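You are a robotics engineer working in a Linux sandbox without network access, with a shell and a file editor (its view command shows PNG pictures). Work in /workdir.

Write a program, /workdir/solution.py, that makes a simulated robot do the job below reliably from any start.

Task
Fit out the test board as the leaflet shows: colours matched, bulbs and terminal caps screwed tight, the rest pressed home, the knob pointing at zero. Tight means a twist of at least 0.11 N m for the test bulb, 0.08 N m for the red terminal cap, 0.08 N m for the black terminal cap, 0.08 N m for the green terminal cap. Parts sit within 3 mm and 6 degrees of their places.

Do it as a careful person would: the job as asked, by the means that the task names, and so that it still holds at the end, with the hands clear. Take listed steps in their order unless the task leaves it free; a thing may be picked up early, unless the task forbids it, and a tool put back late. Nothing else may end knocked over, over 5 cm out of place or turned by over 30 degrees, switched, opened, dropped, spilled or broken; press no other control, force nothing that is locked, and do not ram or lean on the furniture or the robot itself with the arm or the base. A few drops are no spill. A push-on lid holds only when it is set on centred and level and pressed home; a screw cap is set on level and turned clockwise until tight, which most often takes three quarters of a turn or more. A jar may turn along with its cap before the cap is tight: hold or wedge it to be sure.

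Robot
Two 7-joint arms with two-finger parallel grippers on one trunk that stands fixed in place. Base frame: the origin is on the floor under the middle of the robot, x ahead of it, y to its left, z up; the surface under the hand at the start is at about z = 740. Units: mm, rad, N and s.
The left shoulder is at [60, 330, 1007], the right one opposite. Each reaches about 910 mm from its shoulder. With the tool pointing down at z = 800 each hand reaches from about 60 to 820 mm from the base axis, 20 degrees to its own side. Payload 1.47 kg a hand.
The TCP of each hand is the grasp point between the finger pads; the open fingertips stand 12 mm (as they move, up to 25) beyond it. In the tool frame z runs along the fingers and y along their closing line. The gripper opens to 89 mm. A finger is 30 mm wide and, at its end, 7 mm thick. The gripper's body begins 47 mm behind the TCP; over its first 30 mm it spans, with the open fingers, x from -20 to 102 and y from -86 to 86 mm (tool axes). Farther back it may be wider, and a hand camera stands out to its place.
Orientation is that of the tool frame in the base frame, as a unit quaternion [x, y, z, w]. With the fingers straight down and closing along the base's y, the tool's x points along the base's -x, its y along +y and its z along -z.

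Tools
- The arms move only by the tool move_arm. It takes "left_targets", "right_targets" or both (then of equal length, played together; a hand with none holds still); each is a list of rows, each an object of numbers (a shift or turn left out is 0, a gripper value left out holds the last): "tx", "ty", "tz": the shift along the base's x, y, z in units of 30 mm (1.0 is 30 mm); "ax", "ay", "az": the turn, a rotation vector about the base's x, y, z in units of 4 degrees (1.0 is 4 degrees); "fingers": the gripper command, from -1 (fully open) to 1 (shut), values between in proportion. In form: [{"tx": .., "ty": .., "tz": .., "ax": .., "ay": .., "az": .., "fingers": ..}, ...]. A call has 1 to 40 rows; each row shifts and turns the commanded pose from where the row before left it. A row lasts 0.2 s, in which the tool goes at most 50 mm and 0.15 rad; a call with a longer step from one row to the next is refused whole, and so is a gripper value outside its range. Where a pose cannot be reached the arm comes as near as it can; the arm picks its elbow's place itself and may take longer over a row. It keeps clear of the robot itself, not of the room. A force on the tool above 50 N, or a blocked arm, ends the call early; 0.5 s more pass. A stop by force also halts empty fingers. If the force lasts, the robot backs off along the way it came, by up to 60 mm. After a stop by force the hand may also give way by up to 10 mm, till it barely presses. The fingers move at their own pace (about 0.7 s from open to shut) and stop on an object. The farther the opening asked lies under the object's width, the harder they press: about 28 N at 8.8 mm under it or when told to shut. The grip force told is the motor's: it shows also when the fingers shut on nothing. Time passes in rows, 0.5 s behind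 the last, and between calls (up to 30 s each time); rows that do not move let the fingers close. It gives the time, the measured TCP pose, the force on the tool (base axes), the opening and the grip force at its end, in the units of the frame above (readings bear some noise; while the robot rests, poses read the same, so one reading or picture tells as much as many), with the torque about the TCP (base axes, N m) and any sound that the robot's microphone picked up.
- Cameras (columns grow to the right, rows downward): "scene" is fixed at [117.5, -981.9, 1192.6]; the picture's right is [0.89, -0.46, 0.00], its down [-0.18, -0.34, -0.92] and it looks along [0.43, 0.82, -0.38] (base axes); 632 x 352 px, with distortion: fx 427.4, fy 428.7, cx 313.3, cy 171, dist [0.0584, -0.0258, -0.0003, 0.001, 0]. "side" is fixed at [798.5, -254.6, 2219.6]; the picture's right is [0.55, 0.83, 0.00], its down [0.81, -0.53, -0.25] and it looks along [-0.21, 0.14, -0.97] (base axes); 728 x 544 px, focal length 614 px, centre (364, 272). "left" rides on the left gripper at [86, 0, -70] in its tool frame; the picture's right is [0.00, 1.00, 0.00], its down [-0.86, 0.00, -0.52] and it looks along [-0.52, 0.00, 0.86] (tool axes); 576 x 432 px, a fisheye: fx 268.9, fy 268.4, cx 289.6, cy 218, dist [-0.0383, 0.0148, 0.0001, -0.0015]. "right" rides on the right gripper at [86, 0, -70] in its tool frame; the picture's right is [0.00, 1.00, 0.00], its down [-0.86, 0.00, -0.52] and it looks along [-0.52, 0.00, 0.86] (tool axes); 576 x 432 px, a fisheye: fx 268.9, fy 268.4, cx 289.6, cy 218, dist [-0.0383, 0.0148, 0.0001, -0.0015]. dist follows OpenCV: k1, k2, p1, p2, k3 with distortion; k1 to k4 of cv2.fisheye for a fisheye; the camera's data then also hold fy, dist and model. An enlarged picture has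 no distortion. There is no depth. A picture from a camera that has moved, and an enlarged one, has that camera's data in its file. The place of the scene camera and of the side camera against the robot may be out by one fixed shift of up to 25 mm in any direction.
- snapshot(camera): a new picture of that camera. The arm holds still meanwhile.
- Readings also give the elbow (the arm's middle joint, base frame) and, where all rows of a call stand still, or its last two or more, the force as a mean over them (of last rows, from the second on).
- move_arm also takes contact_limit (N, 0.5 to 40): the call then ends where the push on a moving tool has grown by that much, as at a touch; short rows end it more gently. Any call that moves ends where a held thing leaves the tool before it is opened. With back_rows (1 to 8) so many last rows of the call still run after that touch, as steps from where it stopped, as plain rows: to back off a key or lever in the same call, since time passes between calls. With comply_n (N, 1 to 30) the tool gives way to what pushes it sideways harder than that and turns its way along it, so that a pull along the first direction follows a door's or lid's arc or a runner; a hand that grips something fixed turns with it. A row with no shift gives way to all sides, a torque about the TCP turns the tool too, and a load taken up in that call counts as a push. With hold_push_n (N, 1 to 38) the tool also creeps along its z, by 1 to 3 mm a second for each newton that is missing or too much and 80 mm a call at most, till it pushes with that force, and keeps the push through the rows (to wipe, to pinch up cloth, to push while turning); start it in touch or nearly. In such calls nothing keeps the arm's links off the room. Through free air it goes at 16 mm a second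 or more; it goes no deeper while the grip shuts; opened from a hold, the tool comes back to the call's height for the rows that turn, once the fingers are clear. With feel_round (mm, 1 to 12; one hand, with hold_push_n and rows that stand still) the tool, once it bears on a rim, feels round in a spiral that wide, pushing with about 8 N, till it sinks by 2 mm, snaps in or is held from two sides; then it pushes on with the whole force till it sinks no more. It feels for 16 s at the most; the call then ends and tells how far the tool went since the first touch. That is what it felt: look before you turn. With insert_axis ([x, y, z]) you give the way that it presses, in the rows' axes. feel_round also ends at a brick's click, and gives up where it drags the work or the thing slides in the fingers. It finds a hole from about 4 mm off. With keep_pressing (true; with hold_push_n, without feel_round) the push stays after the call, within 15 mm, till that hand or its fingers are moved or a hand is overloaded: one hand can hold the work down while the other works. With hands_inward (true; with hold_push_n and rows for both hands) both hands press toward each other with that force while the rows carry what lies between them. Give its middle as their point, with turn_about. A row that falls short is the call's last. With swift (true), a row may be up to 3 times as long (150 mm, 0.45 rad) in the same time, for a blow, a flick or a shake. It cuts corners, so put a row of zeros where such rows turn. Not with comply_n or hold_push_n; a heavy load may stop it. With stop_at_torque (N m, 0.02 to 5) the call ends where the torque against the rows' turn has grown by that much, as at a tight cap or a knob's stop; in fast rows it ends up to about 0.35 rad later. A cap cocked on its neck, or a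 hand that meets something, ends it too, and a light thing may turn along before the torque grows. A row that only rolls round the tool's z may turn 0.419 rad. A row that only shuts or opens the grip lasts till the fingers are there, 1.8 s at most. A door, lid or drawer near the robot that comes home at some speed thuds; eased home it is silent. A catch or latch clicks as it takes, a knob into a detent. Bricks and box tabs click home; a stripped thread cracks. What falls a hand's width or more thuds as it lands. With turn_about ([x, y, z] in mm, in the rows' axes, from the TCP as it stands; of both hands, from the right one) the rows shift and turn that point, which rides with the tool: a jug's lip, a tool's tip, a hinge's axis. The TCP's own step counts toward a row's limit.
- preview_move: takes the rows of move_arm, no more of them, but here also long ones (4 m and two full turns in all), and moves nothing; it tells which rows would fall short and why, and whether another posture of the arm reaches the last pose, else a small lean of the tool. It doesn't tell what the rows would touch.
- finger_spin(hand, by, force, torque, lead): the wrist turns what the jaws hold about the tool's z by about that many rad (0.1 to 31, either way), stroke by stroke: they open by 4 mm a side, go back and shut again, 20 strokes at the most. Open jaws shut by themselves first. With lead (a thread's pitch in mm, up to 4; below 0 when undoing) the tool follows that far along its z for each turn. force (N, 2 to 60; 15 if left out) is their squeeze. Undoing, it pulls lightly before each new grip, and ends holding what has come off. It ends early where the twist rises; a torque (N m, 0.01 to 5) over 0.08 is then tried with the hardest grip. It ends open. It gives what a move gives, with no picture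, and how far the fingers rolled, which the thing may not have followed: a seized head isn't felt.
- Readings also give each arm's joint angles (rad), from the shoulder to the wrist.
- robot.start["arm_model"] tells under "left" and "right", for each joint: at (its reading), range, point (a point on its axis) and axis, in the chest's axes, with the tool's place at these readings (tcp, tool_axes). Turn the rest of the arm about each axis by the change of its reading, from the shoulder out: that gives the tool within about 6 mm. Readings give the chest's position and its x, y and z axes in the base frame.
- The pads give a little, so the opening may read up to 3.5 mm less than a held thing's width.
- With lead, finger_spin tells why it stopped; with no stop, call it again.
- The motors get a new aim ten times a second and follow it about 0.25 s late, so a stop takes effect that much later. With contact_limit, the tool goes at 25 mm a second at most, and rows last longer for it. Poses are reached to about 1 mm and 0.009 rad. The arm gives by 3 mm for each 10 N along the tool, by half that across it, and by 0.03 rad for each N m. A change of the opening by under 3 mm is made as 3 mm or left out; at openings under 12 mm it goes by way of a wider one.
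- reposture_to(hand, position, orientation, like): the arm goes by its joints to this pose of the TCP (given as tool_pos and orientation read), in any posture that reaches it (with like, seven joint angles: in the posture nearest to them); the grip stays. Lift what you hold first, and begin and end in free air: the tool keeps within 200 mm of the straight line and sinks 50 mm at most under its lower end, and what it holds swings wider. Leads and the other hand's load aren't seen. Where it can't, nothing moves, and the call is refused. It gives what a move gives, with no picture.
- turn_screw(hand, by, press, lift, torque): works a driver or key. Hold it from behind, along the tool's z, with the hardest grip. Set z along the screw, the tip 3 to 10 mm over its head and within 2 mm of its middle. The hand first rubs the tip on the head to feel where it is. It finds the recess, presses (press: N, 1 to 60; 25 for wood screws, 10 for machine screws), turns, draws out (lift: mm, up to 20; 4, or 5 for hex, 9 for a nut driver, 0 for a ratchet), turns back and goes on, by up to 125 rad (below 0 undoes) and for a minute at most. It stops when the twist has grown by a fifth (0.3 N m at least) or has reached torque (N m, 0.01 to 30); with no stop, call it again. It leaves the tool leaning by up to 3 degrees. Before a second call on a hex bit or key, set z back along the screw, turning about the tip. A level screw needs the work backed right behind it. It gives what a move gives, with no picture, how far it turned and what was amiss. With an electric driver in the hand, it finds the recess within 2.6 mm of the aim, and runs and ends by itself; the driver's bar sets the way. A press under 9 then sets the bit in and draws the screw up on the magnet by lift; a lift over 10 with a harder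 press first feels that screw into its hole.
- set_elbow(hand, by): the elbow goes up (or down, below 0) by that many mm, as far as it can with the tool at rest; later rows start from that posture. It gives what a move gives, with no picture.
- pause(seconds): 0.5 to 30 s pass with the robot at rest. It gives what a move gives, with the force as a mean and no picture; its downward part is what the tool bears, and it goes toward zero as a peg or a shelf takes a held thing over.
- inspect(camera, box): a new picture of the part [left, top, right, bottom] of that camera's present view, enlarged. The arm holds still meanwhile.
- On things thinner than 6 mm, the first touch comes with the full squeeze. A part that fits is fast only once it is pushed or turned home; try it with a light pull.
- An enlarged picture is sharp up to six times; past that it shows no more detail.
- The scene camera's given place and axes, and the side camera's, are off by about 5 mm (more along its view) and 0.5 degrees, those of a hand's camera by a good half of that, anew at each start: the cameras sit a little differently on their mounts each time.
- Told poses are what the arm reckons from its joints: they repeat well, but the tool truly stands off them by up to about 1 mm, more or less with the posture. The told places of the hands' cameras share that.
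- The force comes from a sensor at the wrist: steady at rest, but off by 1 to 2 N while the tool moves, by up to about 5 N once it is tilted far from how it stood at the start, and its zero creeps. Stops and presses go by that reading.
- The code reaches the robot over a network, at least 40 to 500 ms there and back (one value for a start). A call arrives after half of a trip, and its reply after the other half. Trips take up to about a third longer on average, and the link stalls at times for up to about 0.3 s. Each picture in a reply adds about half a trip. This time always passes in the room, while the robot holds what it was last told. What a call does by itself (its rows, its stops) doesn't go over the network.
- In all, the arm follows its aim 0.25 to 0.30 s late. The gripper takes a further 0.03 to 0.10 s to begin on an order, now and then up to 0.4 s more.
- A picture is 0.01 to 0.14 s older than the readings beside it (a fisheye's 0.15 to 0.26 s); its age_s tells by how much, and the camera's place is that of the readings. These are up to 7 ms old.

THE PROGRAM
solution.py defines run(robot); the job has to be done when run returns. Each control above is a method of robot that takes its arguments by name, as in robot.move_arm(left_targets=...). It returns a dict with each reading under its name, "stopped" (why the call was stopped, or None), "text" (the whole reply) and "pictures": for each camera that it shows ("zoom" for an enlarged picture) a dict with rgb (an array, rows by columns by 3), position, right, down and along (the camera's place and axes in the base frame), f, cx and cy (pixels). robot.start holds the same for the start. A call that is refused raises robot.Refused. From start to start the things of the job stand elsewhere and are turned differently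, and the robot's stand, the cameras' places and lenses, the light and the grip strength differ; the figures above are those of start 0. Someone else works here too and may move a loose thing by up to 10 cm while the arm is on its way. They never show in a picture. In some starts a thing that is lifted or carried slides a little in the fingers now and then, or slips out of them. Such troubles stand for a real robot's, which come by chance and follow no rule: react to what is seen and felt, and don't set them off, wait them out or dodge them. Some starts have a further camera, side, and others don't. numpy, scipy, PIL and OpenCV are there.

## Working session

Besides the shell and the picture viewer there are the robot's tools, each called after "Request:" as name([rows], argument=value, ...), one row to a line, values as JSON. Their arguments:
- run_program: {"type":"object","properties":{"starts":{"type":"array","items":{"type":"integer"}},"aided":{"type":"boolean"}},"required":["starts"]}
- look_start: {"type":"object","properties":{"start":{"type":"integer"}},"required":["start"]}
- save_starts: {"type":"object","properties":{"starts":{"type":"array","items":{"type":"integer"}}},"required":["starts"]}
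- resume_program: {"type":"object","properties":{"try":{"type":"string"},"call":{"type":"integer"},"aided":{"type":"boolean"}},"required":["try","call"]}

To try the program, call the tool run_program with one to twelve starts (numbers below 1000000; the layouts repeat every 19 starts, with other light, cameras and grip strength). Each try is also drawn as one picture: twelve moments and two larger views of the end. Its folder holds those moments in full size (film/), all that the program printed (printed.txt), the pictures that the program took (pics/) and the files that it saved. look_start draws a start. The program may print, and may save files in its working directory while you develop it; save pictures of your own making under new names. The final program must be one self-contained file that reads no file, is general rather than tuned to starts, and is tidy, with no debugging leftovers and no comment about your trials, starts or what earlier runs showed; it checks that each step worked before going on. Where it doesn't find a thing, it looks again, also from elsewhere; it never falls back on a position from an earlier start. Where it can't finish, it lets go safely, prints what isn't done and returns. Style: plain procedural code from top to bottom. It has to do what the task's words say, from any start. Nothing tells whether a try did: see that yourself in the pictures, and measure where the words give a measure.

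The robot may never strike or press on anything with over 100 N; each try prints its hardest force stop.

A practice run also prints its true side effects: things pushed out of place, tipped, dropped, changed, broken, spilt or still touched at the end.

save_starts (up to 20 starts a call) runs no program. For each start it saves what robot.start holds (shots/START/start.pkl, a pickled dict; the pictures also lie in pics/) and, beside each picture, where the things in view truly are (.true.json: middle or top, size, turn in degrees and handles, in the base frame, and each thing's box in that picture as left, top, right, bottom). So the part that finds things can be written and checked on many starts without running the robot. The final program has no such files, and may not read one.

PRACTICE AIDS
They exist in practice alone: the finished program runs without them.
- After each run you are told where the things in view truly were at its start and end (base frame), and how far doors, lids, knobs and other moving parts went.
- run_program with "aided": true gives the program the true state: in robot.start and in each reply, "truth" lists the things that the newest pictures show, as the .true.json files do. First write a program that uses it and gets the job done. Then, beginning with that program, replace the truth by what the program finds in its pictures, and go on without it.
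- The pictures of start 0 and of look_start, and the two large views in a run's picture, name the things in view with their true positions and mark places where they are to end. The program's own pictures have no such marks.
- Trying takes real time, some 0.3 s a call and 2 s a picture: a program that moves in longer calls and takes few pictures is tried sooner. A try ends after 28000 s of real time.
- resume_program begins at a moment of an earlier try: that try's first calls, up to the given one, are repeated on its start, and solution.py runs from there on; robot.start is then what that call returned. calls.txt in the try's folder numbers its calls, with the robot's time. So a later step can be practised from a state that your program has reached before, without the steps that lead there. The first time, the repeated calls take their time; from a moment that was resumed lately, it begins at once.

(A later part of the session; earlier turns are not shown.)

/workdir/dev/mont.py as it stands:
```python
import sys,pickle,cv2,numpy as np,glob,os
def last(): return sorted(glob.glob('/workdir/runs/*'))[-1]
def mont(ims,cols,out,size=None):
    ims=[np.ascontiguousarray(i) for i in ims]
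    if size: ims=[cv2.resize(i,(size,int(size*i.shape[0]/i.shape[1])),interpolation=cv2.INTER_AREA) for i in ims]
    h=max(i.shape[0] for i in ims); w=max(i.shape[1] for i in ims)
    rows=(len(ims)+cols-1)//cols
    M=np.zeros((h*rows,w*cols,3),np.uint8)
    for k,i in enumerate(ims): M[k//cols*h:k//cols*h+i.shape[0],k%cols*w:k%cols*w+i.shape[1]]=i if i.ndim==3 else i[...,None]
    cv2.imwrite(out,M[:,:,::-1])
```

Request:
run_program(starts=[383,384,386,387,388,389,390,391,392,393,394,395])

```text
start 383: the program ran to its end; ended at 1793 s after 803 calls; force stops 0; side effects: none; picture: runs/057_start383/film.png
truly, at the start (base frame, mm): test bulb middle [729.0, 316.0, 759.0], turned -168.0 degrees; test bulb middle [610.0, 185.0, 782.0], turned -90.0 degrees; fuse carrier middle [427.0, -464.0, 752.0], turned 122.0 degrees; fuse carrier middle [593.0, -575.0, 752.0], turned -87.0 degrees; black capacitor middle [461.0, 410.0, 752.0], turned 97.0 degrees; shorting link middle [746.0, 179.0, 746.0], turned 119.0 degrees; yellow capacitor middle [327.0, 50.0, 753.0], turned 143.0 degrees; shorting link middle [579.0, 339.0, 746.0], turned 112.0 degrees; blue capacitor middle [463.0, 107.0, 755.0], turned -89.0 degrees; shorting link middle [371.0, 385.0, 746.0], turned -159.0 degrees; red capacitor middle [321.0, 257.0, 756.0], turned 27.0 degrees; shorting link middle [334.0, 146.0, 746.0], turned -152.0 degrees; regulator knob middle [504.0, -447.0, 749.0], turned -100.0 degrees; orange lens middle [380.0, -372.0, 748.0], turned -155.0 degrees; green lens middle [376.0, -334.0, 748.0], turned 146.0 degrees; red terminal cap middle [347.0, -285.0, 749.0], turned 33.0 degrees
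truly, at the end (base frame, mm): test bulb middle [599.0, -45.0, 816.0], turned 39.0 degrees; test bulb middle [599.0, 35.0, 816.0], turned -86.0 degrees; fuse carrier middle [597.0, -195.0, 796.0], turned 90.0 degrees; fuse carrier middle [597.0, -250.0, 796.0], turned 90.0 degrees; black capacitor middle [531.0, 43.0, 805.0], turned 90.0 degrees; shorting link middle [467.0, -69.0, 793.0], turned 92.0 degrees; yellow capacitor middle [531.0, -12.0, 807.0], turned -90.0 degrees; shorting link middle [447.0, 43.0, 793.0], turned 90.0 degrees; blue capacitor middle [530.0, -68.0, 808.0], turned -90.0 degrees; shorting link middle [448.0, -125.0, 793.0], turned -90.0 degrees; red capacitor middle [531.0, -125.0, 810.0], turned -90.0 degrees; shorting link middle [467.0, -13.0, 793.0], turned -90.0 degrees; regulator knob middle [517.0, -199.0, 786.0], turned -90.0 degrees; orange lens middle [537.0, -261.0, 783.0], turned -97.0 degrees; green lens middle [499.0, -261.0, 783.0], turned 146.0 degrees; red terminal cap middle [451.0, -177.0, 791.0], turned 67.0 degrees
The board is fitted out.

start 384: the program ran to its end; ended at 1694 s after 823 calls; force stops 0; side effects: none; picture: runs/057_start384/film.png
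truly, at the start (base frame, mm): test bulb middle [739.0, 418.0, 764.0], turned -38.0 degrees; test bulb middle [852.0, 344.0, 759.0], turned -13.0 degrees; fuse carrier middle [683.0, -297.0, 754.0], turned -8.0 degrees; fuse carrier middle [404.0, -207.0, 752.0], turned -79.0 degrees; black capacitor middle [527.0, 312.0, 752.0], turned -75.0 degrees; shorting link middle [431.0, 601.0, 746.0], turned -40.0 degrees; yellow capacitor middle [667.0, 313.0, 753.0], turned 68.0 degrees; shorting link middle [513.0, 562.0, 746.0], turned -14.0 degrees; blue capacitor middle [714.0, 290.0, 755.0], turned 84.0 degrees; shorting link middle [652.0, 589.0, 746.0], turned 155.0 degrees; red capacitor middle [755.0, 545.0, 756.0], turned -58.0 degrees; shorting link middle [404.0, 267.0, 746.0], turned -24.0 degrees; regulator knob middle [476.0, -164.0, 749.0], turned -113.0 degrees; orange lens middle [394.0, -23.0, 748.0], turned -80.0 degrees; green lens middle [664.0, -378.0, 748.0], turned 96.0 degrees; red terminal cap middle [411.0, -102.0, 749.0], turned 99.0 degrees
truly, at the end (base frame, mm): test bulb middle [649.0, 235.0, 816.0], turned 20.0 degrees; test bulb middle [649.0, 155.0, 816.0], turned -47.0 degrees; fuse carrier middle [646.0, -50.0, 796.0], turned 90.0 degrees; fuse carrier middle [646.0, 5.0, 796.0], turned -90.0 degrees; black capacitor middle [581.0, 243.0, 805.0], turned -90.0 degrees; shorting link middle [497.0, 75.0, 793.0], turned 90.0 degrees; yellow capacitor middle [581.0, 188.0, 807.0], turned -90.0 degrees; shorting link middle [497.0, 243.0, 793.0], turned 90.0 degrees; blue capacitor middle [581.0, 131.0, 808.0], turned 90.0 degrees; shorting link middle [516.0, 187.0, 793.0], turned 90.0 degrees; red capacitor middle [581.0,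 76.0, 810.0], turned 90.0 degrees; shorting link middle [516.0, 131.0, 793.0], turned -90.0 degrees; regulator knob middle [567.0, 1.0, 786.0], turned -89.0 degrees; orange lens middle [587.0, -61.0, 783.0], turned -81.0 degrees; green lens middle [549.0, -61.0, 783.0], turned 156.0 degrees; red terminal cap middle [501.0, 23.0, 791.0], turned 105.0 degrees
The board is fitted out.

start 386: the program ran to its end; ended at 1824 s after 793 calls; force stops 0; side effects: none; picture: runs/057_start386/film.png
truly, at the start (base frame, mm): test bulb middle [560.0, 325.0, 782.0], turned -90.0 degrees; test bulb middle [701.0, 272.0, 759.0], turned 29.0 degrees; fuse carrier middle [311.0, -230.0, 752.0], turned 30.0 degrees; fuse carrier middle [536.0, -513.0, 752.0], turned 99.0 degrees; black capacitor middle [521.0, 432.0, 752.0], turned 160.0 degrees; shorting link middle [413.0, 159.0, 746.0], turned -106.0 degrees; yellow capacitor middle [305.0, 408.0, 753.0], turned 61.0 degrees; shorting link middle [288.0, 307.0, 746.0], turned 1.0 degrees; blue capacitor middle [440.0, 423.0, 755.0], turned 139.0 degrees; shorting link middle [699.0, 142.0, 746.0], turned 92.0 degrees; red capacitor middle [311.0, 151.0, 756.0], turned -118.0 degrees; shorting link middle [243.0, -94.0, 746.0], turned -173.0 degrees; regulator knob middle [356.0, -385.0, 749.0], turned -116.0 degrees; orange lens middle [542.0, -286.0, 748.0], turned 175.0 degrees; green lens middle [295.0, -379.0, 748.0], turned 96.0 degrees; red terminal cap middle [381.0, -297.0, 749.0], turned 61.0 degrees
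truly, at the end (base frame, mm): test bulb middle [549.0, 85.0, 816.0], turned -111.0 degrees; test bulb middle [549.0, 5.0, 816.0], turned 12.0 degrees; fuse carrier middle [547.0, -145.0, 796.0], turned 90.0 degrees; fuse carrier middle [546.0, -200.0, 797.0], turned -90.0 degrees; black capacitor middle [481.0, 93.0, 805.0], turned 90.0 degrees; shorting link middle [398.0, -75.0, 793.0], turned -91.0 degrees; yellow capacitor middle [481.0, 37.0, 807.0], turned -90.0 degrees; shorting link middle [417.0, -19.0, 793.0], turned -91.0 degrees; blue capacitor middle [481.0, -19.0, 808.0], turned 90.0 degrees; shorting link middle [416.0, 37.0, 793.0], turned 90.0 degrees; red capacitor middle [481.0, -74.0, 810.0], turned -90.0 degrees; shorting link middle [397.0, 93.0, 793.0], turned 90.0 degrees; regulator knob middle [467.0, -149.0, 786.0], turned -90.0 degrees; orange lens middle [487.0, -211.0, 783.0], turned 175.0 degrees; green lens middle [449.0, -211.0, 783.0], turned 64.0 degrees; red terminal cap middle [401.0, -127.0, 791.0], turned 66.0 degrees
The board is fitted out.

start 387: the program ran to its end; ended at 1773 s after 818 calls; force stops 0; side effects: none; picture: runs/057_start387/film.png
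truly, at the start (base frame, mm): test bulb middle [739.0, 583.0, 759.0], turned -154.0 degrees; test bulb middle [660.0, 385.0, 782.0], turned -90.0 degrees; fuse carrier middle [745.0, -139.0, 752.0], turned -22.0 degrees; fuse carrier middle [628.0, -386.0, 752.0], turned -176.0 degrees; black capacitor middle [397.0, 461.0, 752.0], turned -71.0 degrees; shorting link middle [414.0, 299.0, 746.0], turned -102.0 degrees; yellow capacitor middle [419.0, 51.0, 753.0], turned -97.0 degrees; shorting link middle [378.0, 384.0, 746.0], turned 44.0 degrees; blue capacitor middle [426.0, 224.0, 755.0], turned -111.0 degrees; shorting link middle [731.0, 328.0, 746.0], turned 74.0 degrees; red capacitor middle [468.0, 552.0, 756.0], turned 127.0 degrees; shorting link middle [727.0, 175.0, 746.0], turned 143.0 degrees; regulator knob middle [542.0, -297.0, 749.0], turned 94.0 degrees; orange lens middle [496.0, -252.0, 748.0], turned 27.0 degrees; green lens middle [447.0, -162.0, 748.0], turned 74.0 degrees; red terminal cap middle [414.0, -209.0, 749.0], turned -72.0 degrees
truly, at the end (base frame, mm): test bulb middle [649.0, 155.0, 816.0], turned -144.0 degrees; test bulb middle [649.0, 235.0, 816.0], turned -83.0 degrees; fuse carrier middle [647.0, -50.0, 796.0], turned 90.0 degrees; fuse carrier middle [646.0, 5.0, 796.0], turned -90.0 degrees; black capacitor middle [581.0, 243.0, 805.0], turned -90.0 degrees; shorting link middle [497.0, 243.0, 793.0], turned 90.0 degrees; yellow capacitor middle [581.0, 187.0, 807.0], turned -90.0 degrees; shorting link middle [516.0, 187.0, 793.0], turned -90.0 degrees; blue capacitor middle [581.0, 132.0, 808.0], turned -90.0 degrees; shorting link middle [516.0, 131.0, 793.0], turned -90.0 degrees; red capacitor middle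 [581.0, 75.0, 810.0], turned 90.0 degrees; shorting link middle [497.0, 75.0, 793.0], turned -90.0 degrees; regulator knob middle [567.0, 1.0, 786.0], turned -89.0 degrees; orange lens middle [587.0, -61.0, 783.0], turned 120.0 degrees; green lens middle [549.0, -61.0, 783.0], turned 43.0 degrees; red terminal cap middle [501.0, 23.0, 791.0], turned -123.0 degrees
The board is fitted out.

start 388: the program ran to its end; ended at 1940 s after 828 calls; force stops 0; side effects: none; picture: runs/057_start388/film.png
truly, at the start (base frame, mm): test bulb middle [841.0, 262.0, 759.0], turned -34.0 degrees; test bulb middle [734.0, 290.0, 758.0], turned 61.0 degrees; fuse carrier middle [386.0, -307.0, 752.0], turned -2.0 degrees; fuse carrier middle [442.0, -244.0, 752.0], turned -168.0 degrees; black capacitor middle [795.0, 411.0, 752.0], turned 11.0 degrees; shorting link middle [390.0, 282.0, 746.0], turned 10.0 degrees; yellow capacitor middle [473.0, 530.0, 753.0], turned 178.0 degrees; shorting link middle [433.0, 39.0, 746.0], turned -15.0 degrees; blue capacitor middle [578.0, 536.0, 755.0], turned -82.0 degrees; shorting link middle [422.0, 124.0, 746.0], turned 123.0 degrees; red capacitor middle [676.0, 527.0, 756.0], turned 21.0 degrees; shorting link middle [412.0, 205.0, 746.0], turned 176.0 degrees; regulator knob middle [517.0, -247.0, 749.0], turned -103.0 degrees; orange lens middle [374.0, -106.0, 748.0], turned -131.0 degrees; green lens middle [440.0, -330.0, 748.0], turned -178.0 degrees; red terminal cap middle [420.0, -68.0, 749.0], turned 101.0 degrees
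truly, at the end (base frame, mm): test bulb middle [649.0, 105.0, 816.0], turned 35.0 degrees; test bulb middle [649.0, 185.0, 816.0], turned 18.0 degrees; fuse carrier middle [646.0, -100.0, 796.0], turned -90.0 degrees; fuse carrier middle [646.0, -45.0, 796.0], turned 90.0 degrees; black capacitor middle [581.0, 193.0, 805.0], turned -90.0 degrees; shorting link middle [516.0, 81.0, 793.0], turned -90.0 degrees; yellow capacitor middle [581.0, 137.0, 807.0], turned 90.0 degrees; shorting link middle [497.0, 25.0, 793.0], turned 90.0 degrees; blue capacitor middle [581.0, 81.0, 808.0], turned 90.0 degrees; shorting link middle [497.0, 193.0, 793.0], turned -89.0 degrees; red capacitor middle [581.0, 25.0, 810.0], turned 90.0 degrees; shorting link middle [516.0, 137.0, 793.0], turned -90.0 degrees; regulator knob middle [567.0, -49.0, 786.0], turned -90.0 degrees; orange lens middle [587.0, -111.0, 783.0], turned -102.0 degrees; green lens middle [549.0, -111.0, 783.0], turned 30.0 degrees; red terminal cap middle [501.0, -27.0, 791.0], turned 106.0 degrees
The board is fitted out.

start 389: the program ran to its end; ended at 2108 s after 890 calls; force stops 0; side effects: none; picture: runs/057_start389/film.png
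truly, at the start (base frame, mm): test bulb middle [586.0, 373.0, 759.0], turned 166.0 degrees; test bulb middle [710.0, 185.0, 782.0], turned -90.0 degrees; fuse carrier middle [662.0, -323.0, 752.0], turned -21.0 degrees; fuse carrier middle [459.0, -184.0, 752.0], turned -6.0 degrees; black capacitor middle [570.0, 131.0, 752.0], turned 87.0 degrees; shorting link middle [820.0, 228.0, 746.0], turned -123.0 degrees; yellow capacitor middle [627.0, 129.0, 753.0], turned 116.0 degrees; shorting link middle [846.0, 157.0, 746.0], turned 150.0 degrees; blue capacitor middle [450.0, 113.0, 755.0], turned -2.0 degrees; shorting link middle [766.0, 117.0, 746.0], turned -109.0 degrees; red capacitor middle [412.0, 39.0, 756.0], turned 105.0 degrees; shorting link middle [836.0, 70.0, 746.0], turned 149.0 degrees; regulator knob middle [598.0, -436.0, 749.0], turned -74.0 degrees; orange lens middle [469.0, -288.0, 748.0], turned -107.0 degrees; green lens middle [442.0, -328.0, 748.0], turned -145.0 degrees; red terminal cap middle [516.0, -332.0, 749.0], turned -114.0 degrees
truly, at the end (base frame, mm): test bulb middle [699.0, -45.0, 816.0], turned 9.0 degrees; test bulb middle [699.0, 35.0, 816.0], turned -82.0 degrees; fuse carrier middle [697.0, -250.0, 796.0], turned 90.0 degrees; fuse carrier middle [697.0, -195.0, 796.0], turned 90.0 degrees; black capacitor middle [631.0, 43.0, 805.0], turned -90.0 degrees; shorting link middle [567.0, -69.0, 793.0], turned -89.0 degrees; yellow capacitor middle [631.0, -13.0, 807.0], turned 90.0 degrees; shorting link middle [567.0, -13.0, 793.0], turned -90.0 degrees; blue capacitor middle [631.0, -69.0, 808.0], turned -90.0 degrees; shorting link middle [547.0, 43.0, 793.0], turned -90.0 degrees; red capacitor middle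 [631.0, -124.0, 810.0], turned 90.0 degrees; shorting link middle [548.0, -125.0, 793.0], turned -89.0 degrees; regulator knob middle [617.0, -199.0, 786.0], turned -91.0 degrees; orange lens middle [637.0, -261.0, 783.0], turned -107.0 degrees; green lens middle [599.0, -261.0, 783.0], turned -147.0 degrees; red terminal cap middle [551.0, -177.0, 791.0], turned -85.0 degrees
Setback: the link had to be dragged free
Setback: the yellow capacitor has to be taken otherwise
Setback: the black capacitor had to be dragged free
Setback: the link had to be left to find its own rest
The board is fitted out.

start 390: the program ran to its end; ended at 2086 s after 839 calls; force stops 0; side effects: none; picture: runs/057_start390/film.png
truly, at the start (base frame, mm): test bulb middle [510.0, 325.0, 782.0], turned -90.0 degrees; test bulb middle [591.0, 153.0, 759.0], turned 43.0 degrees; fuse carrier middle [572.0, -285.0, 752.0], turned -84.0 degrees; fuse carrier middle [602.0, -135.0, 752.0], turned 12.0 degrees; black capacitor middle [373.0, 154.0, 752.0], turned -27.0 degrees; shorting link middle [413.0, 407.0, 746.0], turned -75.0 degrees; yellow capacitor middle [675.0, 285.0, 753.0], turned -142.0 degrees; shorting link middle [240.0, 315.0, 746.0], turned -78.0 degrees; blue capacitor middle [596.0, 261.0, 755.0], turned -93.0 degrees; shorting link middle [263.0, 35.0, 746.0], turned 40.0 degrees; red capacitor middle [232.0, 418.0, 756.0], turned -84.0 degrees; shorting link middle [501.0, 178.0, 746.0], turned 38.0 degrees; regulator knob middle [351.0, -394.0, 749.0], turned 79.0 degrees; orange lens middle [245.0, -166.0, 748.0], turned -135.0 degrees; green lens middle [613.0, -365.0, 748.0], turned 129.0 degrees; red terminal cap middle [278.0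, -370.0, 749.0], turned -97.0 degrees
truly, at the end (base frame, mm): test bulb middle [499.0, 85.0, 816.0], turned -114.0 degrees; test bulb middle [499.0, 5.0, 816.0], turned 89.0 degrees; fuse carrier middle [497.0, -145.0, 796.0], turned -90.0 degrees; fuse carrier middle [498.0, -200.0, 796.0], turned 90.0 degrees; black capacitor middle [431.0, 93.0, 805.0], turned -90.0 degrees; shorting link middle [366.0, 37.0, 793.0], turned 90.0 degrees; yellow capacitor middle [431.0, 37.0, 807.0], turned 90.0 degrees; shorting link middle [367.0, -19.0, 793.0], turned -89.0 degrees; blue capacitor middle [431.0, -19.0, 808.0], turned 90.0 degrees; shorting link middle [347.0, 93.0, 793.0], turned 89.0 degrees; red capacitor middle [431.0, -74.0, 810.0], turned -90.0 degrees; shorting link middle [348.0, -75.0, 793.0], turned -90.0 degrees; regulator knob middle [417.0, -149.0, 786.0], turned -90.0 degrees; orange lens middle [437.0, -211.0, 783.0], turned -136.0 degrees; green lens middle [399.0, -211.0, 783.0], turned 159.0 degrees; red terminal cap middle [351.0, -127.0, 791.0], turned -80.0 degrees
Setback: the bulb is not where it was
Setback: the link had to be left to find its own rest
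The board is fitted out.

start 391: the program ran to its end; ended at 1923 s after 867 calls; force stops 0; side effects: none; picture: runs/057_start391/film.png
truly, at the start (base frame, mm): test bulb middle [684.0, 472.0, 759.0], turned -114.0 degrees; test bulb middle [633.0, 230.0, 758.0], turned -149.0 degrees; fuse carrier middle [760.0, -61.0, 752.0], turned 63.0 degrees; fuse carrier middle [471.0, -407.0, 752.0], turned 51.0 degrees; black capacitor middle [756.0, 336.0, 752.0], turned -100.0 degrees; shorting link middle [427.0, 205.0, 746.0], turned 15.0 degrees; yellow capacitor middle [503.0, 451.0, 753.0], turned -53.0 degrees; shorting link middle [367.0, 408.0, 746.0], turned -130.0 degrees; blue capacitor middle [418.0, 509.0, 755.0], turned 32.0 degrees; shorting link middle [762.0, 139.0, 746.0], turned 5.0 degrees; red capacitor middle [568.0, 479.0, 756.0], turned -90.0 degrees; shorting link middle [415.0, 418.0, 746.0], turned 43.0 degrees; regulator knob middle [574.0, -328.0, 749.0], turned -78.0 degrees; orange lens middle [672.0, -455.0, 748.0], turned -162.0 degrees; green lens middle [765.0, -129.0, 748.0], turned 153.0 degrees; red terminal cap middle [491.0, -271.0, 749.0], turned -47.0 degrees
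truly, at the end (base frame, mm): test bulb middle [649.0, 135.0, 816.0], turned -67.0 degrees; test bulb middle [649.0, 55.0, 816.0], turned -15.0 degrees; fuse carrier middle [646.0, -150.0, 796.0], turned 90.0 degrees; fuse carrier middle [646.0, -95.0, 797.0], turned -90.0 degrees; black capacitor middle [581.0, 142.0, 805.0], turned 90.0 degrees; shorting link middle [497.0, 143.0, 793.0], turned -91.0 degrees; yellow capacitor middle [581.0, 87.0, 807.0], turned 90.0 degrees; shorting link middle [516.0, 31.0, 793.0], turned -90.0 degrees; blue capacitor middle [581.0, 31.0, 808.0], turned 90.0 degrees; shorting link middle [516.0, 87.0, 793.0], turned -90.0 degrees; red capacitor middle [581.0, -25.0, 810.0], turned 90.0 degrees; shorting link middle [497.0, -25.0, 793.0], turned -89.0 degrees; regulator knob middle [567.0, -99.0, 786.0], turned -90.0 degrees; orange lens middle [587.0, -161.0, 783.0], turned -129.0 degrees; green lens middle [549.0, -161.0, 783.0], turned 120.0 degrees; red terminal cap middle [501.0, -77.0, 791.0], turned -12.0 degrees
Setback: the bulb is not where it was
The board is fitted out.

start 392: the program ran to its end; ended at 1817 s after 853 calls; force stops 0; side effects: none; picture: runs/057_start392/film.png
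truly, at the start (base frame, mm): test bulb middle [518.0, 280.0, 759.0], turned 161.0 degrees; test bulb middle [720.0, 225.0, 758.0], turned -85.0 degrees; fuse carrier middle [491.0, -436.0, 752.0], turned 1.0 degrees; fuse carrier middle [619.0, -417.0, 752.0], turned -160.0 degrees; black capacitor middle [373.0, 420.0, 752.0], turned -5.0 degrees; shorting link middle [871.0, 305.0, 746.0], turned 128.0 degrees; yellow capacitor middle [393.0, 36.0, 753.0], turned -67.0 degrees; shorting link middle [610.0, 254.0, 746.0], turned -168.0 degrees; blue capacitor middle [595.0, 555.0, 755.0], turned -41.0 degrees; shorting link middle [787.0, 398.0, 746.0], turned -72.0 degrees; red capacitor middle [416.0, 232.0, 756.0], turned 156.0 degrees; shorting link middle [808.0, 283.0, 746.0], turned 148.0 degrees; regulator knob middle [482.0, -337.0, 749.0], turned -43.0 degrees; orange lens middle [538.0, -226.0, 748.0], turned 0.0 degrees; green lens middle [600.0, -186.0, 748.0], turned -174.0 degrees; red terminal cap middle [411.0, -48.0, 749.0], turned -29.0 degrees
truly, at the end (base frame, mm): test bulb middle [649.0, 105.0, 816.0], turned -39.0 degrees; test bulb middle [649.0, 185.0, 816.0], turned 17.0 degrees; fuse carrier middle [646.0, -100.0, 796.0], turned -90.0 degrees; fuse carrier middle [647.0, -45.0, 796.0], turned -90.0 degrees; black capacitor middle [581.0, 193.0, 805.0], turned -90.0 degrees; shorting link middle [497.0, 25.0, 793.0], turned -90.0 degrees; yellow capacitor middle [581.0, 137.0, 807.0], turned -90.0 degrees; shorting link middle [497.0, 193.0, 793.0], turned -91.0 degrees; blue capacitor middle [581.0, 80.0, 808.0], turned 90.0 degrees; shorting link middle [516.0, 81.0, 793.0], turned -91.0 degrees; red capacitor middle [581.0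, 25.0, 810.0], turned -90.0 degrees; shorting link middle [516.0, 137.0, 793.0], turned -90.0 degrees; regulator knob middle [567.0, -49.0, 786.0], turned -90.0 degrees; orange lens middle [587.0, -111.0, 783.0], turned 0.0 degrees; green lens middle [549.0, -111.0, 783.0], turned -115.0 degrees; red terminal cap middle [501.0, -27.0, 791.0], turned -22.0 degrees
Setback: the link had to be dragged free
The board is fitted out.

start 393: the program ran to its end; ended at 1680 s after 786 calls; force stops 0; side effects: none; picture: runs/057_start393/film.png
truly, at the start (base frame, mm): test bulb middle [660.0, 275.0, 782.0], turned -90.0 degrees; test bulb middle [802.0, 245.0, 759.0], turned 83.0 degrees; fuse carrier middle [405.0, -596.0, 752.0], turned 59.0 degrees; fuse carrier middle [425.0, -203.0, 752.0], turned -14.0 degrees; black capacitor middle [361.0, 222.0, 752.0], turned 80.0 degrees; shorting link middle [507.0, 127.0, 746.0], turned 36.0 degrees; yellow capacitor middle [494.0, 417.0, 753.0], turned 152.0 degrees; shorting link middle [435.0, 129.0, 746.0], turned 167.0 degrees; blue capacitor middle [435.0, 8.0, 755.0], turned 92.0 degrees; shorting link middle [400.0, 76.0, 746.0], turned 90.0 degrees; red capacitor middle [574.0, 406.0, 756.0], turned -83.0 degrees; shorting link middle [401.0, -72.0, 746.0], turned -40.0 degrees; regulator knob middle [490.0, -411.0, 749.0], turned 82.0 degrees; orange lens middle [615.0, -529.0, 748.0], turned -165.0 degrees; green lens middle [444.0, -432.0, 748.0], turned -100.0 degrees; red terminal cap middle [518.0, -322.0, 749.0], turned 144.0 degrees
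truly, at the end (base frame, mm): test bulb middle [649.0, 35.0, 816.0], turned -112.0 degrees; test bulb middle [649.0, -45.0, 816.0], turned 5.0 degrees; fuse carrier middle [647.0, -250.0, 796.0], turned 90.0 degrees; fuse carrier middle [647.0, -195.0, 796.0], turned 90.0 degrees; black capacitor middle [581.0, 44.0, 805.0], turned -90.0 degrees; shorting link middle [498.0, -125.0, 793.0], turned -90.0 degrees; yellow capacitor middle [581.0, -13.0, 807.0], turned 90.0 degrees; shorting link middle [517.0, -69.0, 793.0], turned -90.0 degrees; blue capacitor middle [581.0, -69.0, 808.0], turned 90.0 degrees; shorting link middle [517.0, -13.0, 793.0], turned -90.0 degrees; red capacitor middle [581.0, -125.0, 810.0], turned 90.0 degrees; shorting link middle [497.0, 43.0, 793.0], turned 90.0 degrees; regulator knob middle [567.0, -199.0, 786.0], turned -90.0 degrees; orange lens middle [587.0, -261.0, 783.0], turned -106.0 degrees; green lens middle [549.0, -261.0, 783.0], turned -102.0 degrees; red terminal cap middle [501.0, -177.0, 791.0], turned -151.0 degrees
The board is fitted out.

start 394: the program ran to its end; ended at 2053 s after 965 calls; force stops 0; side effects: none; picture: runs/057_start394/film.png
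truly, at the start (base frame, mm): test bulb middle [718.0, 431.0, 759.0], turned 6.0 degrees; test bulb middle [679.0, 300.0, 758.0], turned -49.0 degrees; fuse carrier middle [652.0, -396.0, 754.0], turned -126.0 degrees; fuse carrier middle [561.0, -314.0, 752.0], turned -115.0 degrees; black capacitor middle [661.0, 255.0, 776.0], turned -160.0 degrees; shorting link middle [518.0, 167.0, 746.0], turned -114.0 degrees; yellow capacitor middle [382.0, -159.0, 753.0], turned 72.0 degrees; shorting link middle [680.0, 175.0, 746.0], turned 110.0 degrees; blue capacitor middle [415.0, 161.0, 755.0], turned -151.0 degrees; shorting link middle [333.0, 246.0, 746.0], turned -36.0 degrees; red capacitor middle [358.0, 79.0, 756.0], turned -7.0 degrees; shorting link middle [395.0, 420.0, 746.0], turned -110.0 degrees; regulator knob middle [561.0, -407.0, 749.0], turned -61.0 degrees; orange lens middle [608.0, -517.0, 748.0], turned -158.0 degrees; green lens middle [472.0, -593.0, 748.0], turned 92.0 degrees; red terminal cap middle [476.0, -266.0, 749.0], turned 6.0 degrees
truly, at the end (base frame, mm): test bulb middle [599.0, 85.0, 816.0], turned 59.0 degrees; test bulb middle [599.0, 5.0, 816.0], turned -39.0 degrees; fuse carrier middle [597.0, -200.0, 796.0], turned 90.0 degrees; fuse carrier middle [596.0, -145.0, 796.0], turned -90.0 degrees; black capacitor middle [531.0, 93.0, 805.0], turned -90.0 degrees; shorting link middle [448.0, -75.0, 793.0], turned -90.0 degrees; yellow capacitor middle [531.0, 37.0, 807.0], turned 90.0 degrees; shorting link middle [466.0, 37.0, 793.0], turned 90.0 degrees; blue capacitor middle [531.0, -19.0, 808.0], turned -90.0 degrees; shorting link middle [447.0, 93.0, 793.0], turned -91.0 degrees; red capacitor middle [531.0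, -75.0, 810.0], turned -90.0 degrees; shorting link middle [467.0, -19.0, 793.0], turned 89.0 degrees; regulator knob middle [517.0, -149.0, 786.0], turned -89.0 degrees; orange lens middle [537.0, -211.0, 783.0], turned -99.0 degrees; green lens middle [499.0, -211.0, 783.0], turned 119.0 degrees; red terminal cap middle [451.0, -127.0, 791.0], turned -20.0 degrees
Setback: the black capacitor has to be taken otherwise
The board is fitted out.

start 395: the program ran to its end; ended at 1848 s after 822 calls; force stops 0; side effects: none; picture: runs/057_start395/film.png
truly, at the start (base frame, mm): test bulb middle [888.0, 260.0, 759.0], turned 64.0 degrees; test bulb middle [746.0, 212.0, 759.0], turned -111.0 degrees; fuse carrier middle [550.0, -445.0, 752.0], turned -166.0 degrees; fuse carrier middle [572.0, -231.0, 754.0], turned -45.0 degrees; black capacitor middle [544.0, 441.0, 752.0], turned 20.0 degrees; shorting link middle [412.0, 170.0, 746.0], turned 16.0 degrees; yellow capacitor middle [780.0, 430.0, 753.0], turned -76.0 degrees; shorting link middle [701.0, 462.0, 746.0], turned -74.0 degrees; blue capacitor middle [628.0, 482.0, 755.0], turned 158.0 degrees; shorting link middle [367.0, 385.0, 746.0], turned -44.0 degrees; red capacitor middle [401.0, 86.0, 756.0], turned -15.0 degrees; shorting link middle [444.0, 486.0, 746.0], turned 23.0 degrees; regulator knob middle [547.0, -375.0, 749.0], turned -98.0 degrees; orange lens middle [477.0, -393.0, 748.0], turned -162.0 degrees; green lens middle [730.0, -27.0, 748.0], turned 92.0 degrees; red terminal cap middle [390.0, -114.0, 749.0], turned 124.0 degrees
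truly, at the end (base frame, mm): test bulb middle [649.0, 55.0, 816.0], turned 9.0 degrees; test bulb middle [649.0, 135.0, 816.0], turned -10.0 degrees; fuse carrier middle [646.0, -95.0, 796.0], turned -90.0 degrees; fuse carrier middle [646.0, -150.0, 796.0], turned 90.0 degrees; black capacitor middle [581.0, 143.0, 805.0], turned -90.0 degrees; shorting link middle [516.0, 87.0, 793.0], turned -90.0 degrees; yellow capacitor middle [581.0, 86.0, 807.0], turned 90.0 degrees; shorting link middle [516.0, 31.0, 793.0], turned 90.0 degrees; blue capacitor middle [581.0, 31.0, 808.0], turned 90.0 degrees; shorting link middle [498.0, -25.0, 793.0], turned 90.0 degrees; red capacitor middle [581.0, -25.0, 810.0], turned -90.0 degrees; shorting link middle [497.0, 143.0, 793.0], turned 91.0 degrees; regulator knob middle [567.0, -99.0, 786.0], turned -90.0 degrees; orange lens middle [587.0, -161.0, 783.0], turned -134.0 degrees; green lens middle [549.0, -161.0, 783.0], turned 91.0 degrees; red terminal cap middle [501.0, -77.0, 791.0], turned 126.0 degrees
The board is fitted out.
```

```bash
cd /workdir && cat dev/ends2.py && python3 dev/ends2.py 057 && ls runs/057_start383 runs/057_start383/film
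```

```text
import cv2,numpy as np,sys,glob,os
sys.path.insert(0,'/workdir/dev')
from mont import mont
ims=[];ends=[]
for run in sys.argv[1:]:
  for d in sorted(glob.glob(f'/workdir/runs/{run}_*')):
    f=sorted(glob.glob(d+'/pics/*.png'),key=lambda f:int(os.path.basename(f).split('_')[0]))[-1]
    im=cv2.imread(f)[:,:,::-1].copy()
    cv2.putText(im,os.path.basename(d),(10,40),0,1.2,(255,255,0),2)
    ims.append(im)
    e=cv2.imread(d+'/film.png')[600:,640:,::-1].copy()
    cv2.putText(e,os.path.basename(d),(10,30),0,0.8,(255,255,0),2)
    ends.append(e)
mont(ims,4,'/workdir/pics/a.png',360)
mont(ends,3,'/workdir/pics/b.png')
runs/057_start383:
calls.txt
film
film.png
pics
printed.txt
solution.py

runs/057_start383/film:
00_0s.png
01_36s.png
02_76s.png
03_159s.png
04_237s.png
05_334s.png
06_604s.png
07_829s.png
08_1080s.png
09_1331s.png
10_1557s.png
11_1793s.png
```

View /workdir/pics/a.png

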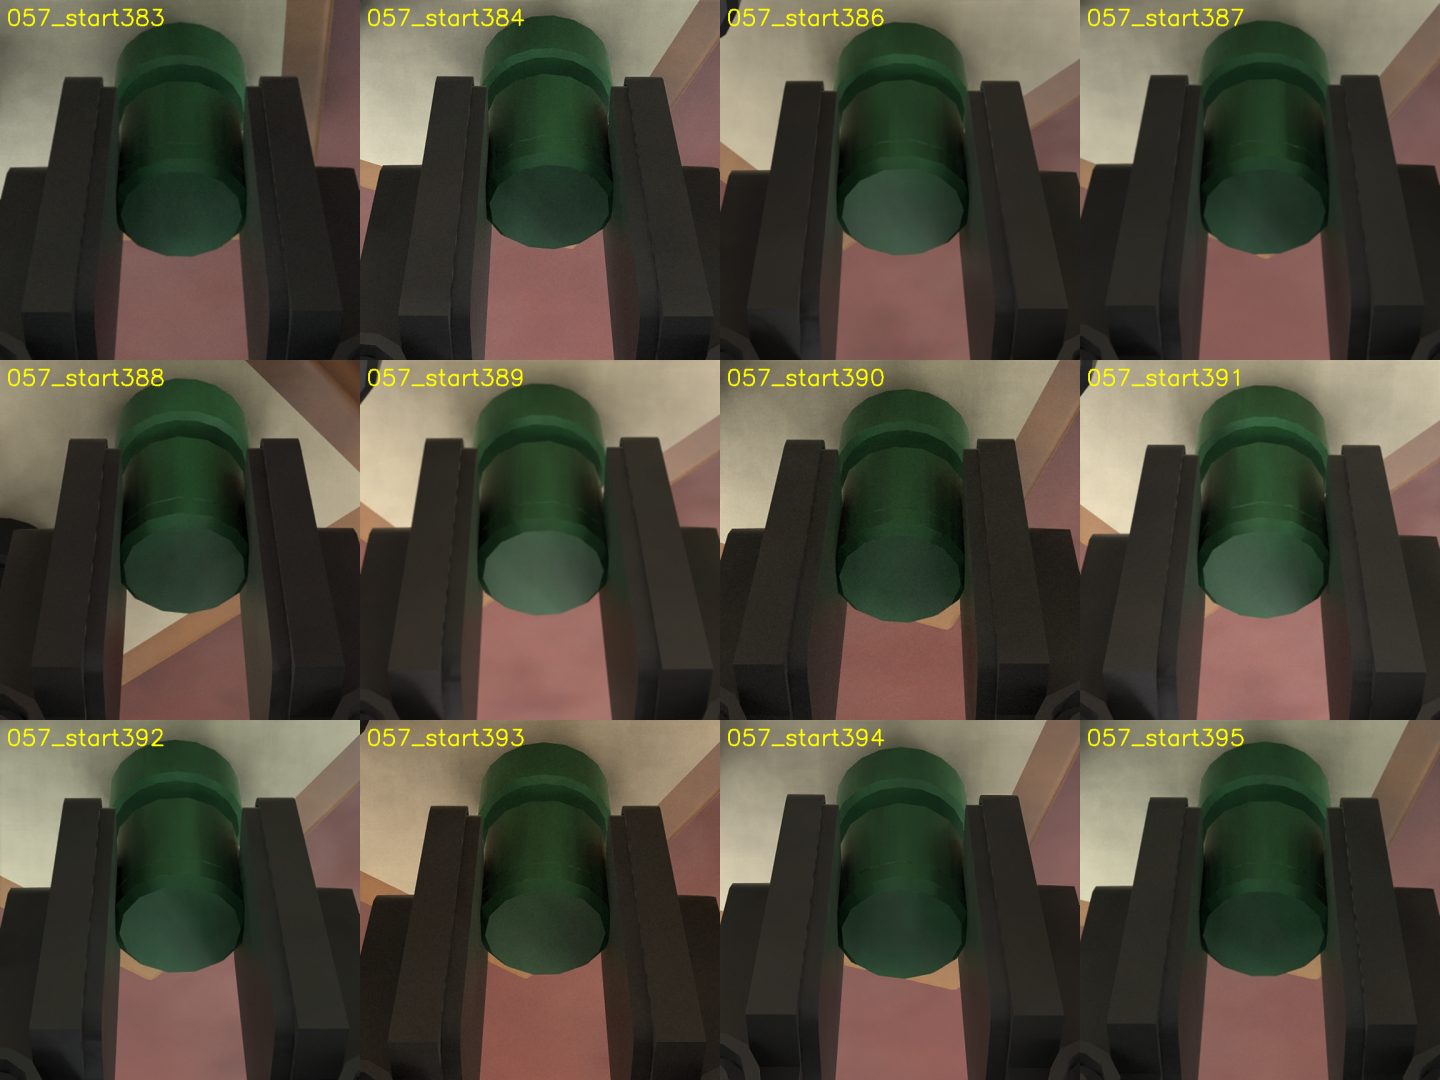

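View /workdir/pics/b.png

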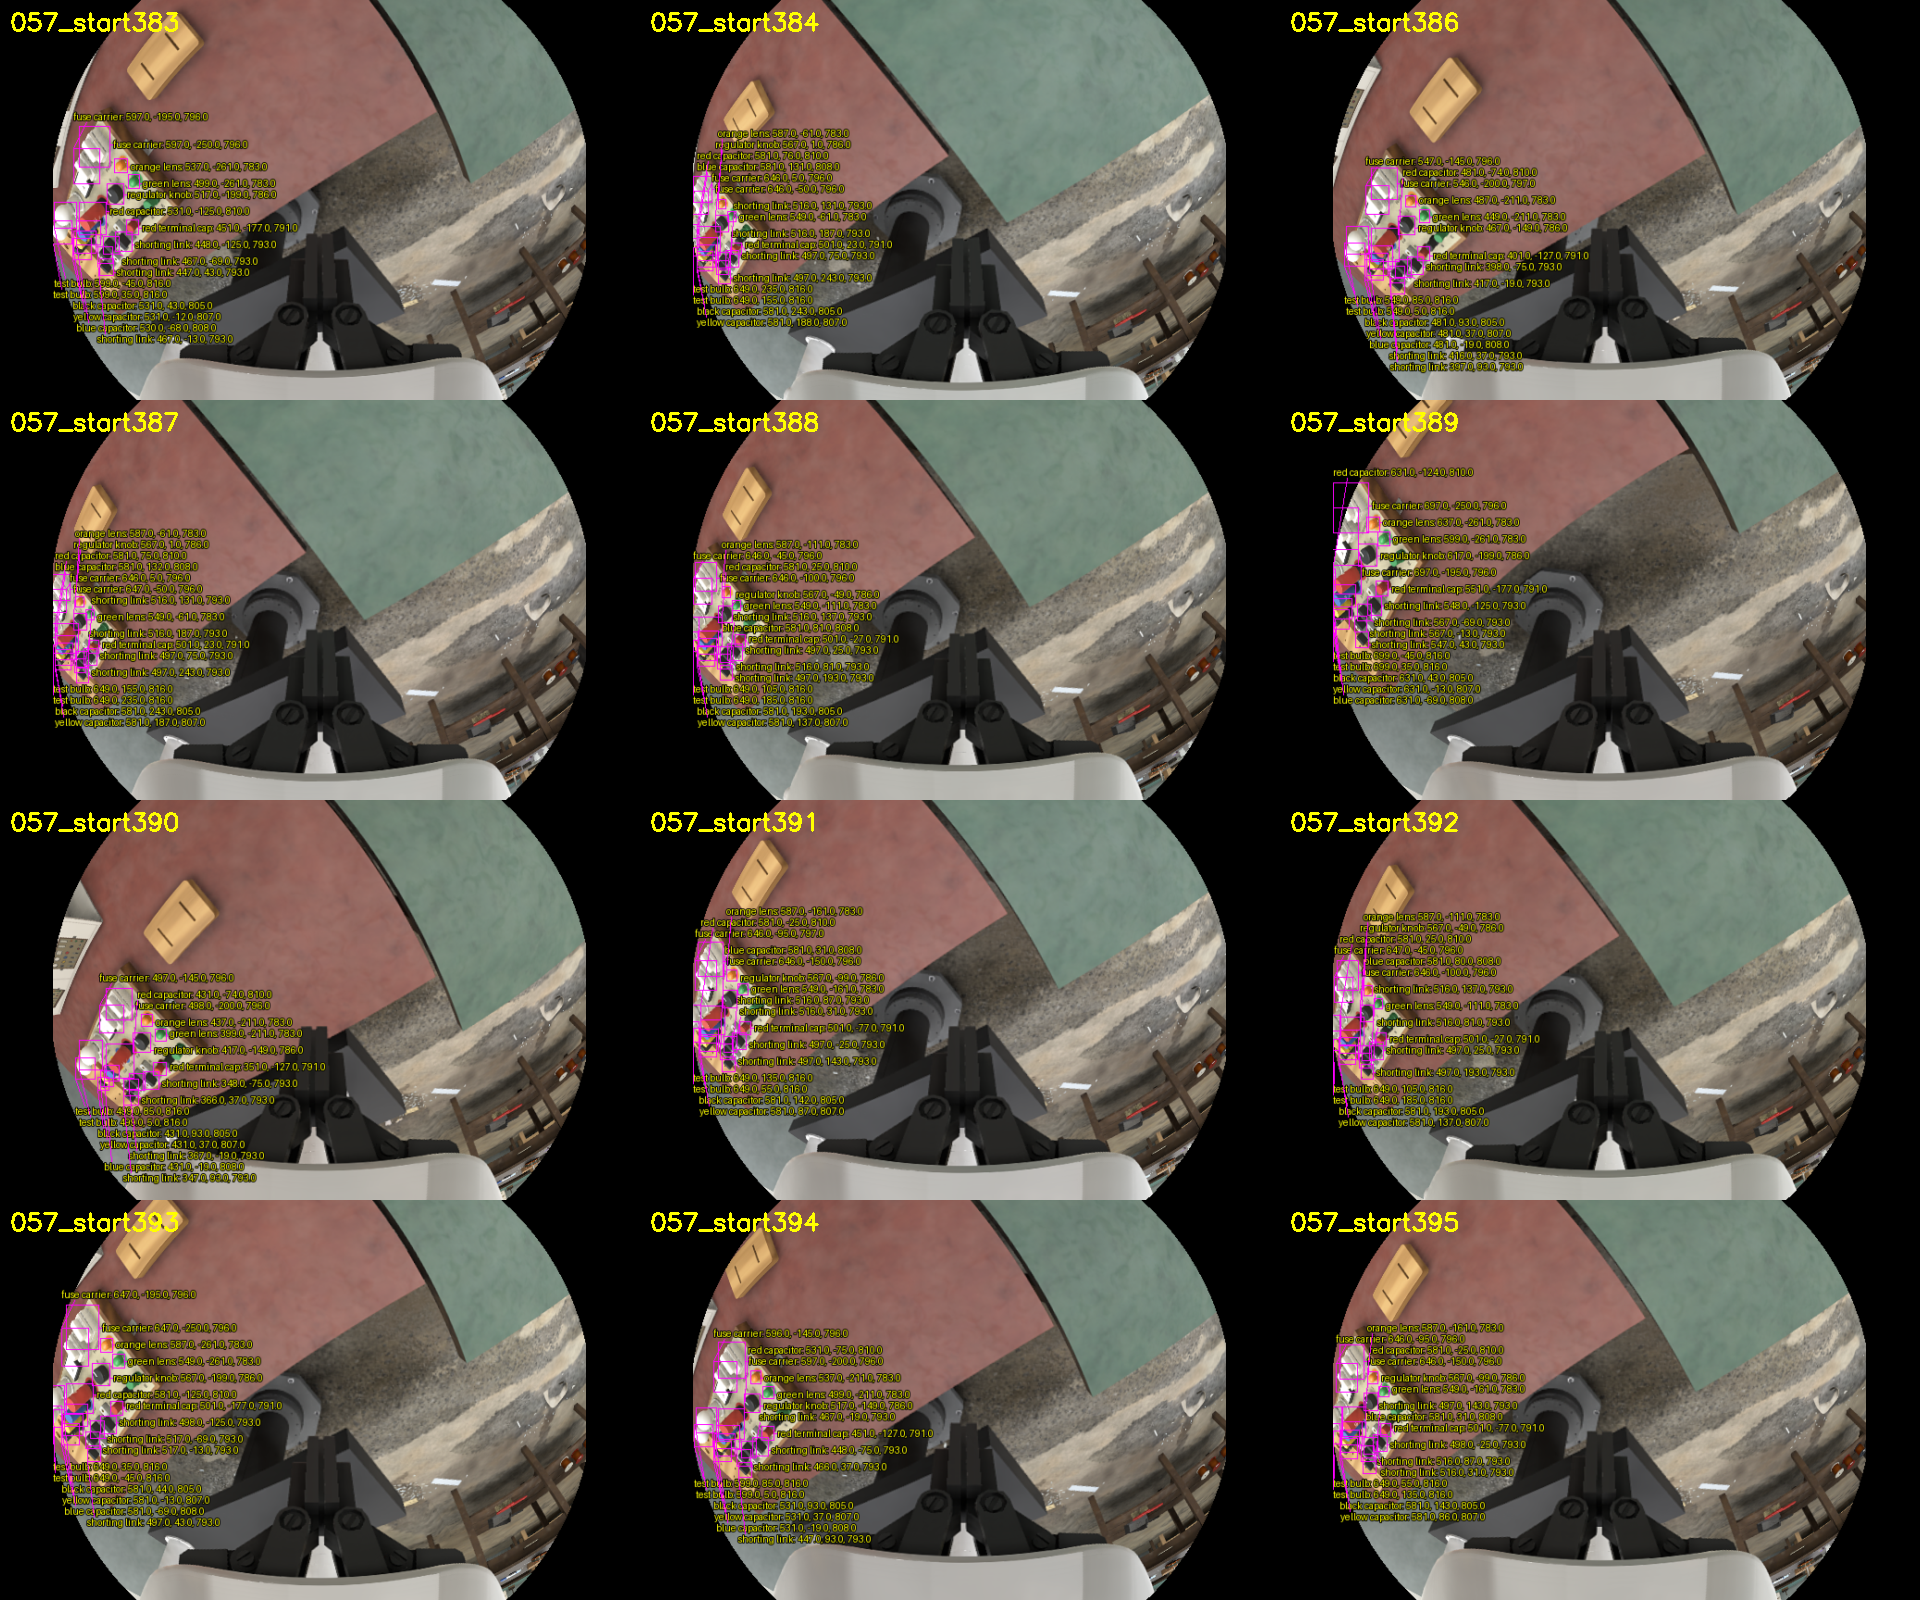

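```bash
cd /workdir && tail -32 runs/057_start383/calls.txt | cut -c1-200; grep -n "def screw_tight" -A45 solution.py
```

```text
767 1590.7 s move_arm
768 1658.0 s finger_spin
769 1659.5 s move_arm
770 1660.9 s move_arm
771 1665.0 s move_arm
772 1666.7 s move_arm
773 1669.2 s move_arm
774 1671.6 s reposture_to
775 1671.8 s inspect
776 1677.0 s move_arm
777 1678.3 s move_arm
778 1680.4 s move_arm
779 1683.2 s reposture_to
780 1683.4 s inspect
781 1687.7 s move_arm
782 1689.0 s move_arm
783 1690.3 s move_arm
784 1691.6 s move_arm
785 1692.9 s move_arm
786 1694.2 s move_arm
787 1695.5 s move_arm
788 1696.9 s move_arm
789 1697.0 s inspect
790 1698.3 s move_arm
791 1699.6 s move_arm
792 1761.0 s finger_spin
793 1781.8 s finger_spin
794 1783.3 s move_arm
795 1784.6 s move_arm
796 1788.3 s move_arm
797 1790.0 s move_arm
798 1792.8 s reposture_to
2254:def screw_tight(hand, kind, seat):
2255-    """Screws a part down, and off again if it seems cocked. Gives whether it is tight, and its height."""
2256-    gap, pitch, rolled, tight = opening(hand), PITCH[kind.family], 0.0, False
2257-    for _ in range(6):
2258-        if not tight and rolled < 40:
2259-            text = call("finger_spin", hand=hand, by=22, force=15, torque=TWIST[kind.family], lead=pitch)["text"]
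2260-            rolled += sum(map(float, re.findall(r"fingers rolled: (-?[\d.]+)", text)))
2261-            tight = "rose to the torque" in text
2262-    fast = tight and rolled > LEAST_ROLL
2263-    if not fast:
2264-        call("finger_spin", hand=hand, by=-min(rolled + 4, 25), force=15, torque=0.3, lead=-pitch)
2265-        set_fingers(hand, gap)
2266-    return fast, touch_top(hand, kind, seat)
2267-
2268-
2269-def turn_to_zero(hand, seat):
2270-    """Turns the knob till its pointer is seen to stand at zero. Gives whether it does."""
2271-    for _ in range(8):
2272-        set_fingers(hand, 50)
2273-        error = twist(aim_pointer(seat, photo(hand, apply(seat, KNOB.middle), KNOB.radius + 12)), seat)[2]
2274-        if abs(error) < np.radians(3.5):
2275-            return True
2276-        place = downward(hand, apply(seat, (KNOB.hold + tip(32)) * Z))
2277-        approach(hand, place, -Z)
2278-        set_fingers(hand, 0)
2279-        follow(hand, between(tool(hand), tool(hand) @ turn(Z, -np.degrees(error)), 5), stop_at_torque=0.2)
2280-        set_fingers(hand, 50)
2281-        withdraw(hand, 50 * Z)
2282-    return False
2283-
2284-
2285-def set_in(hand):
2286-    """Brings a part held from the top to its seat and makes it fast there."""
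2287-    part = world.held[hand]
2288-    kind = part.kind
2289-    way = seating(kind, hand, part.grip[hand], part.width)
2290-    if way is None:
2291-        part.setbacks += 2
2292-        raise Setback("the " + kind.name + " cannot be set in as it is held")
2293-    seat = way[1]
2294-    rest(OTHER[hand])
2295-    travel(hand, shift(45 * Z) @ at_seat(hand, part.grip[hand], seat))
2296-    check_grip(hand, [hand])
2297-    room = finger_room(at_seat(hand, part.grip[hand], seat), part.width)
2298-    gap = part.width + 8 if room is None else room[1]
2299-    if not lead_in(hand, seat):
```

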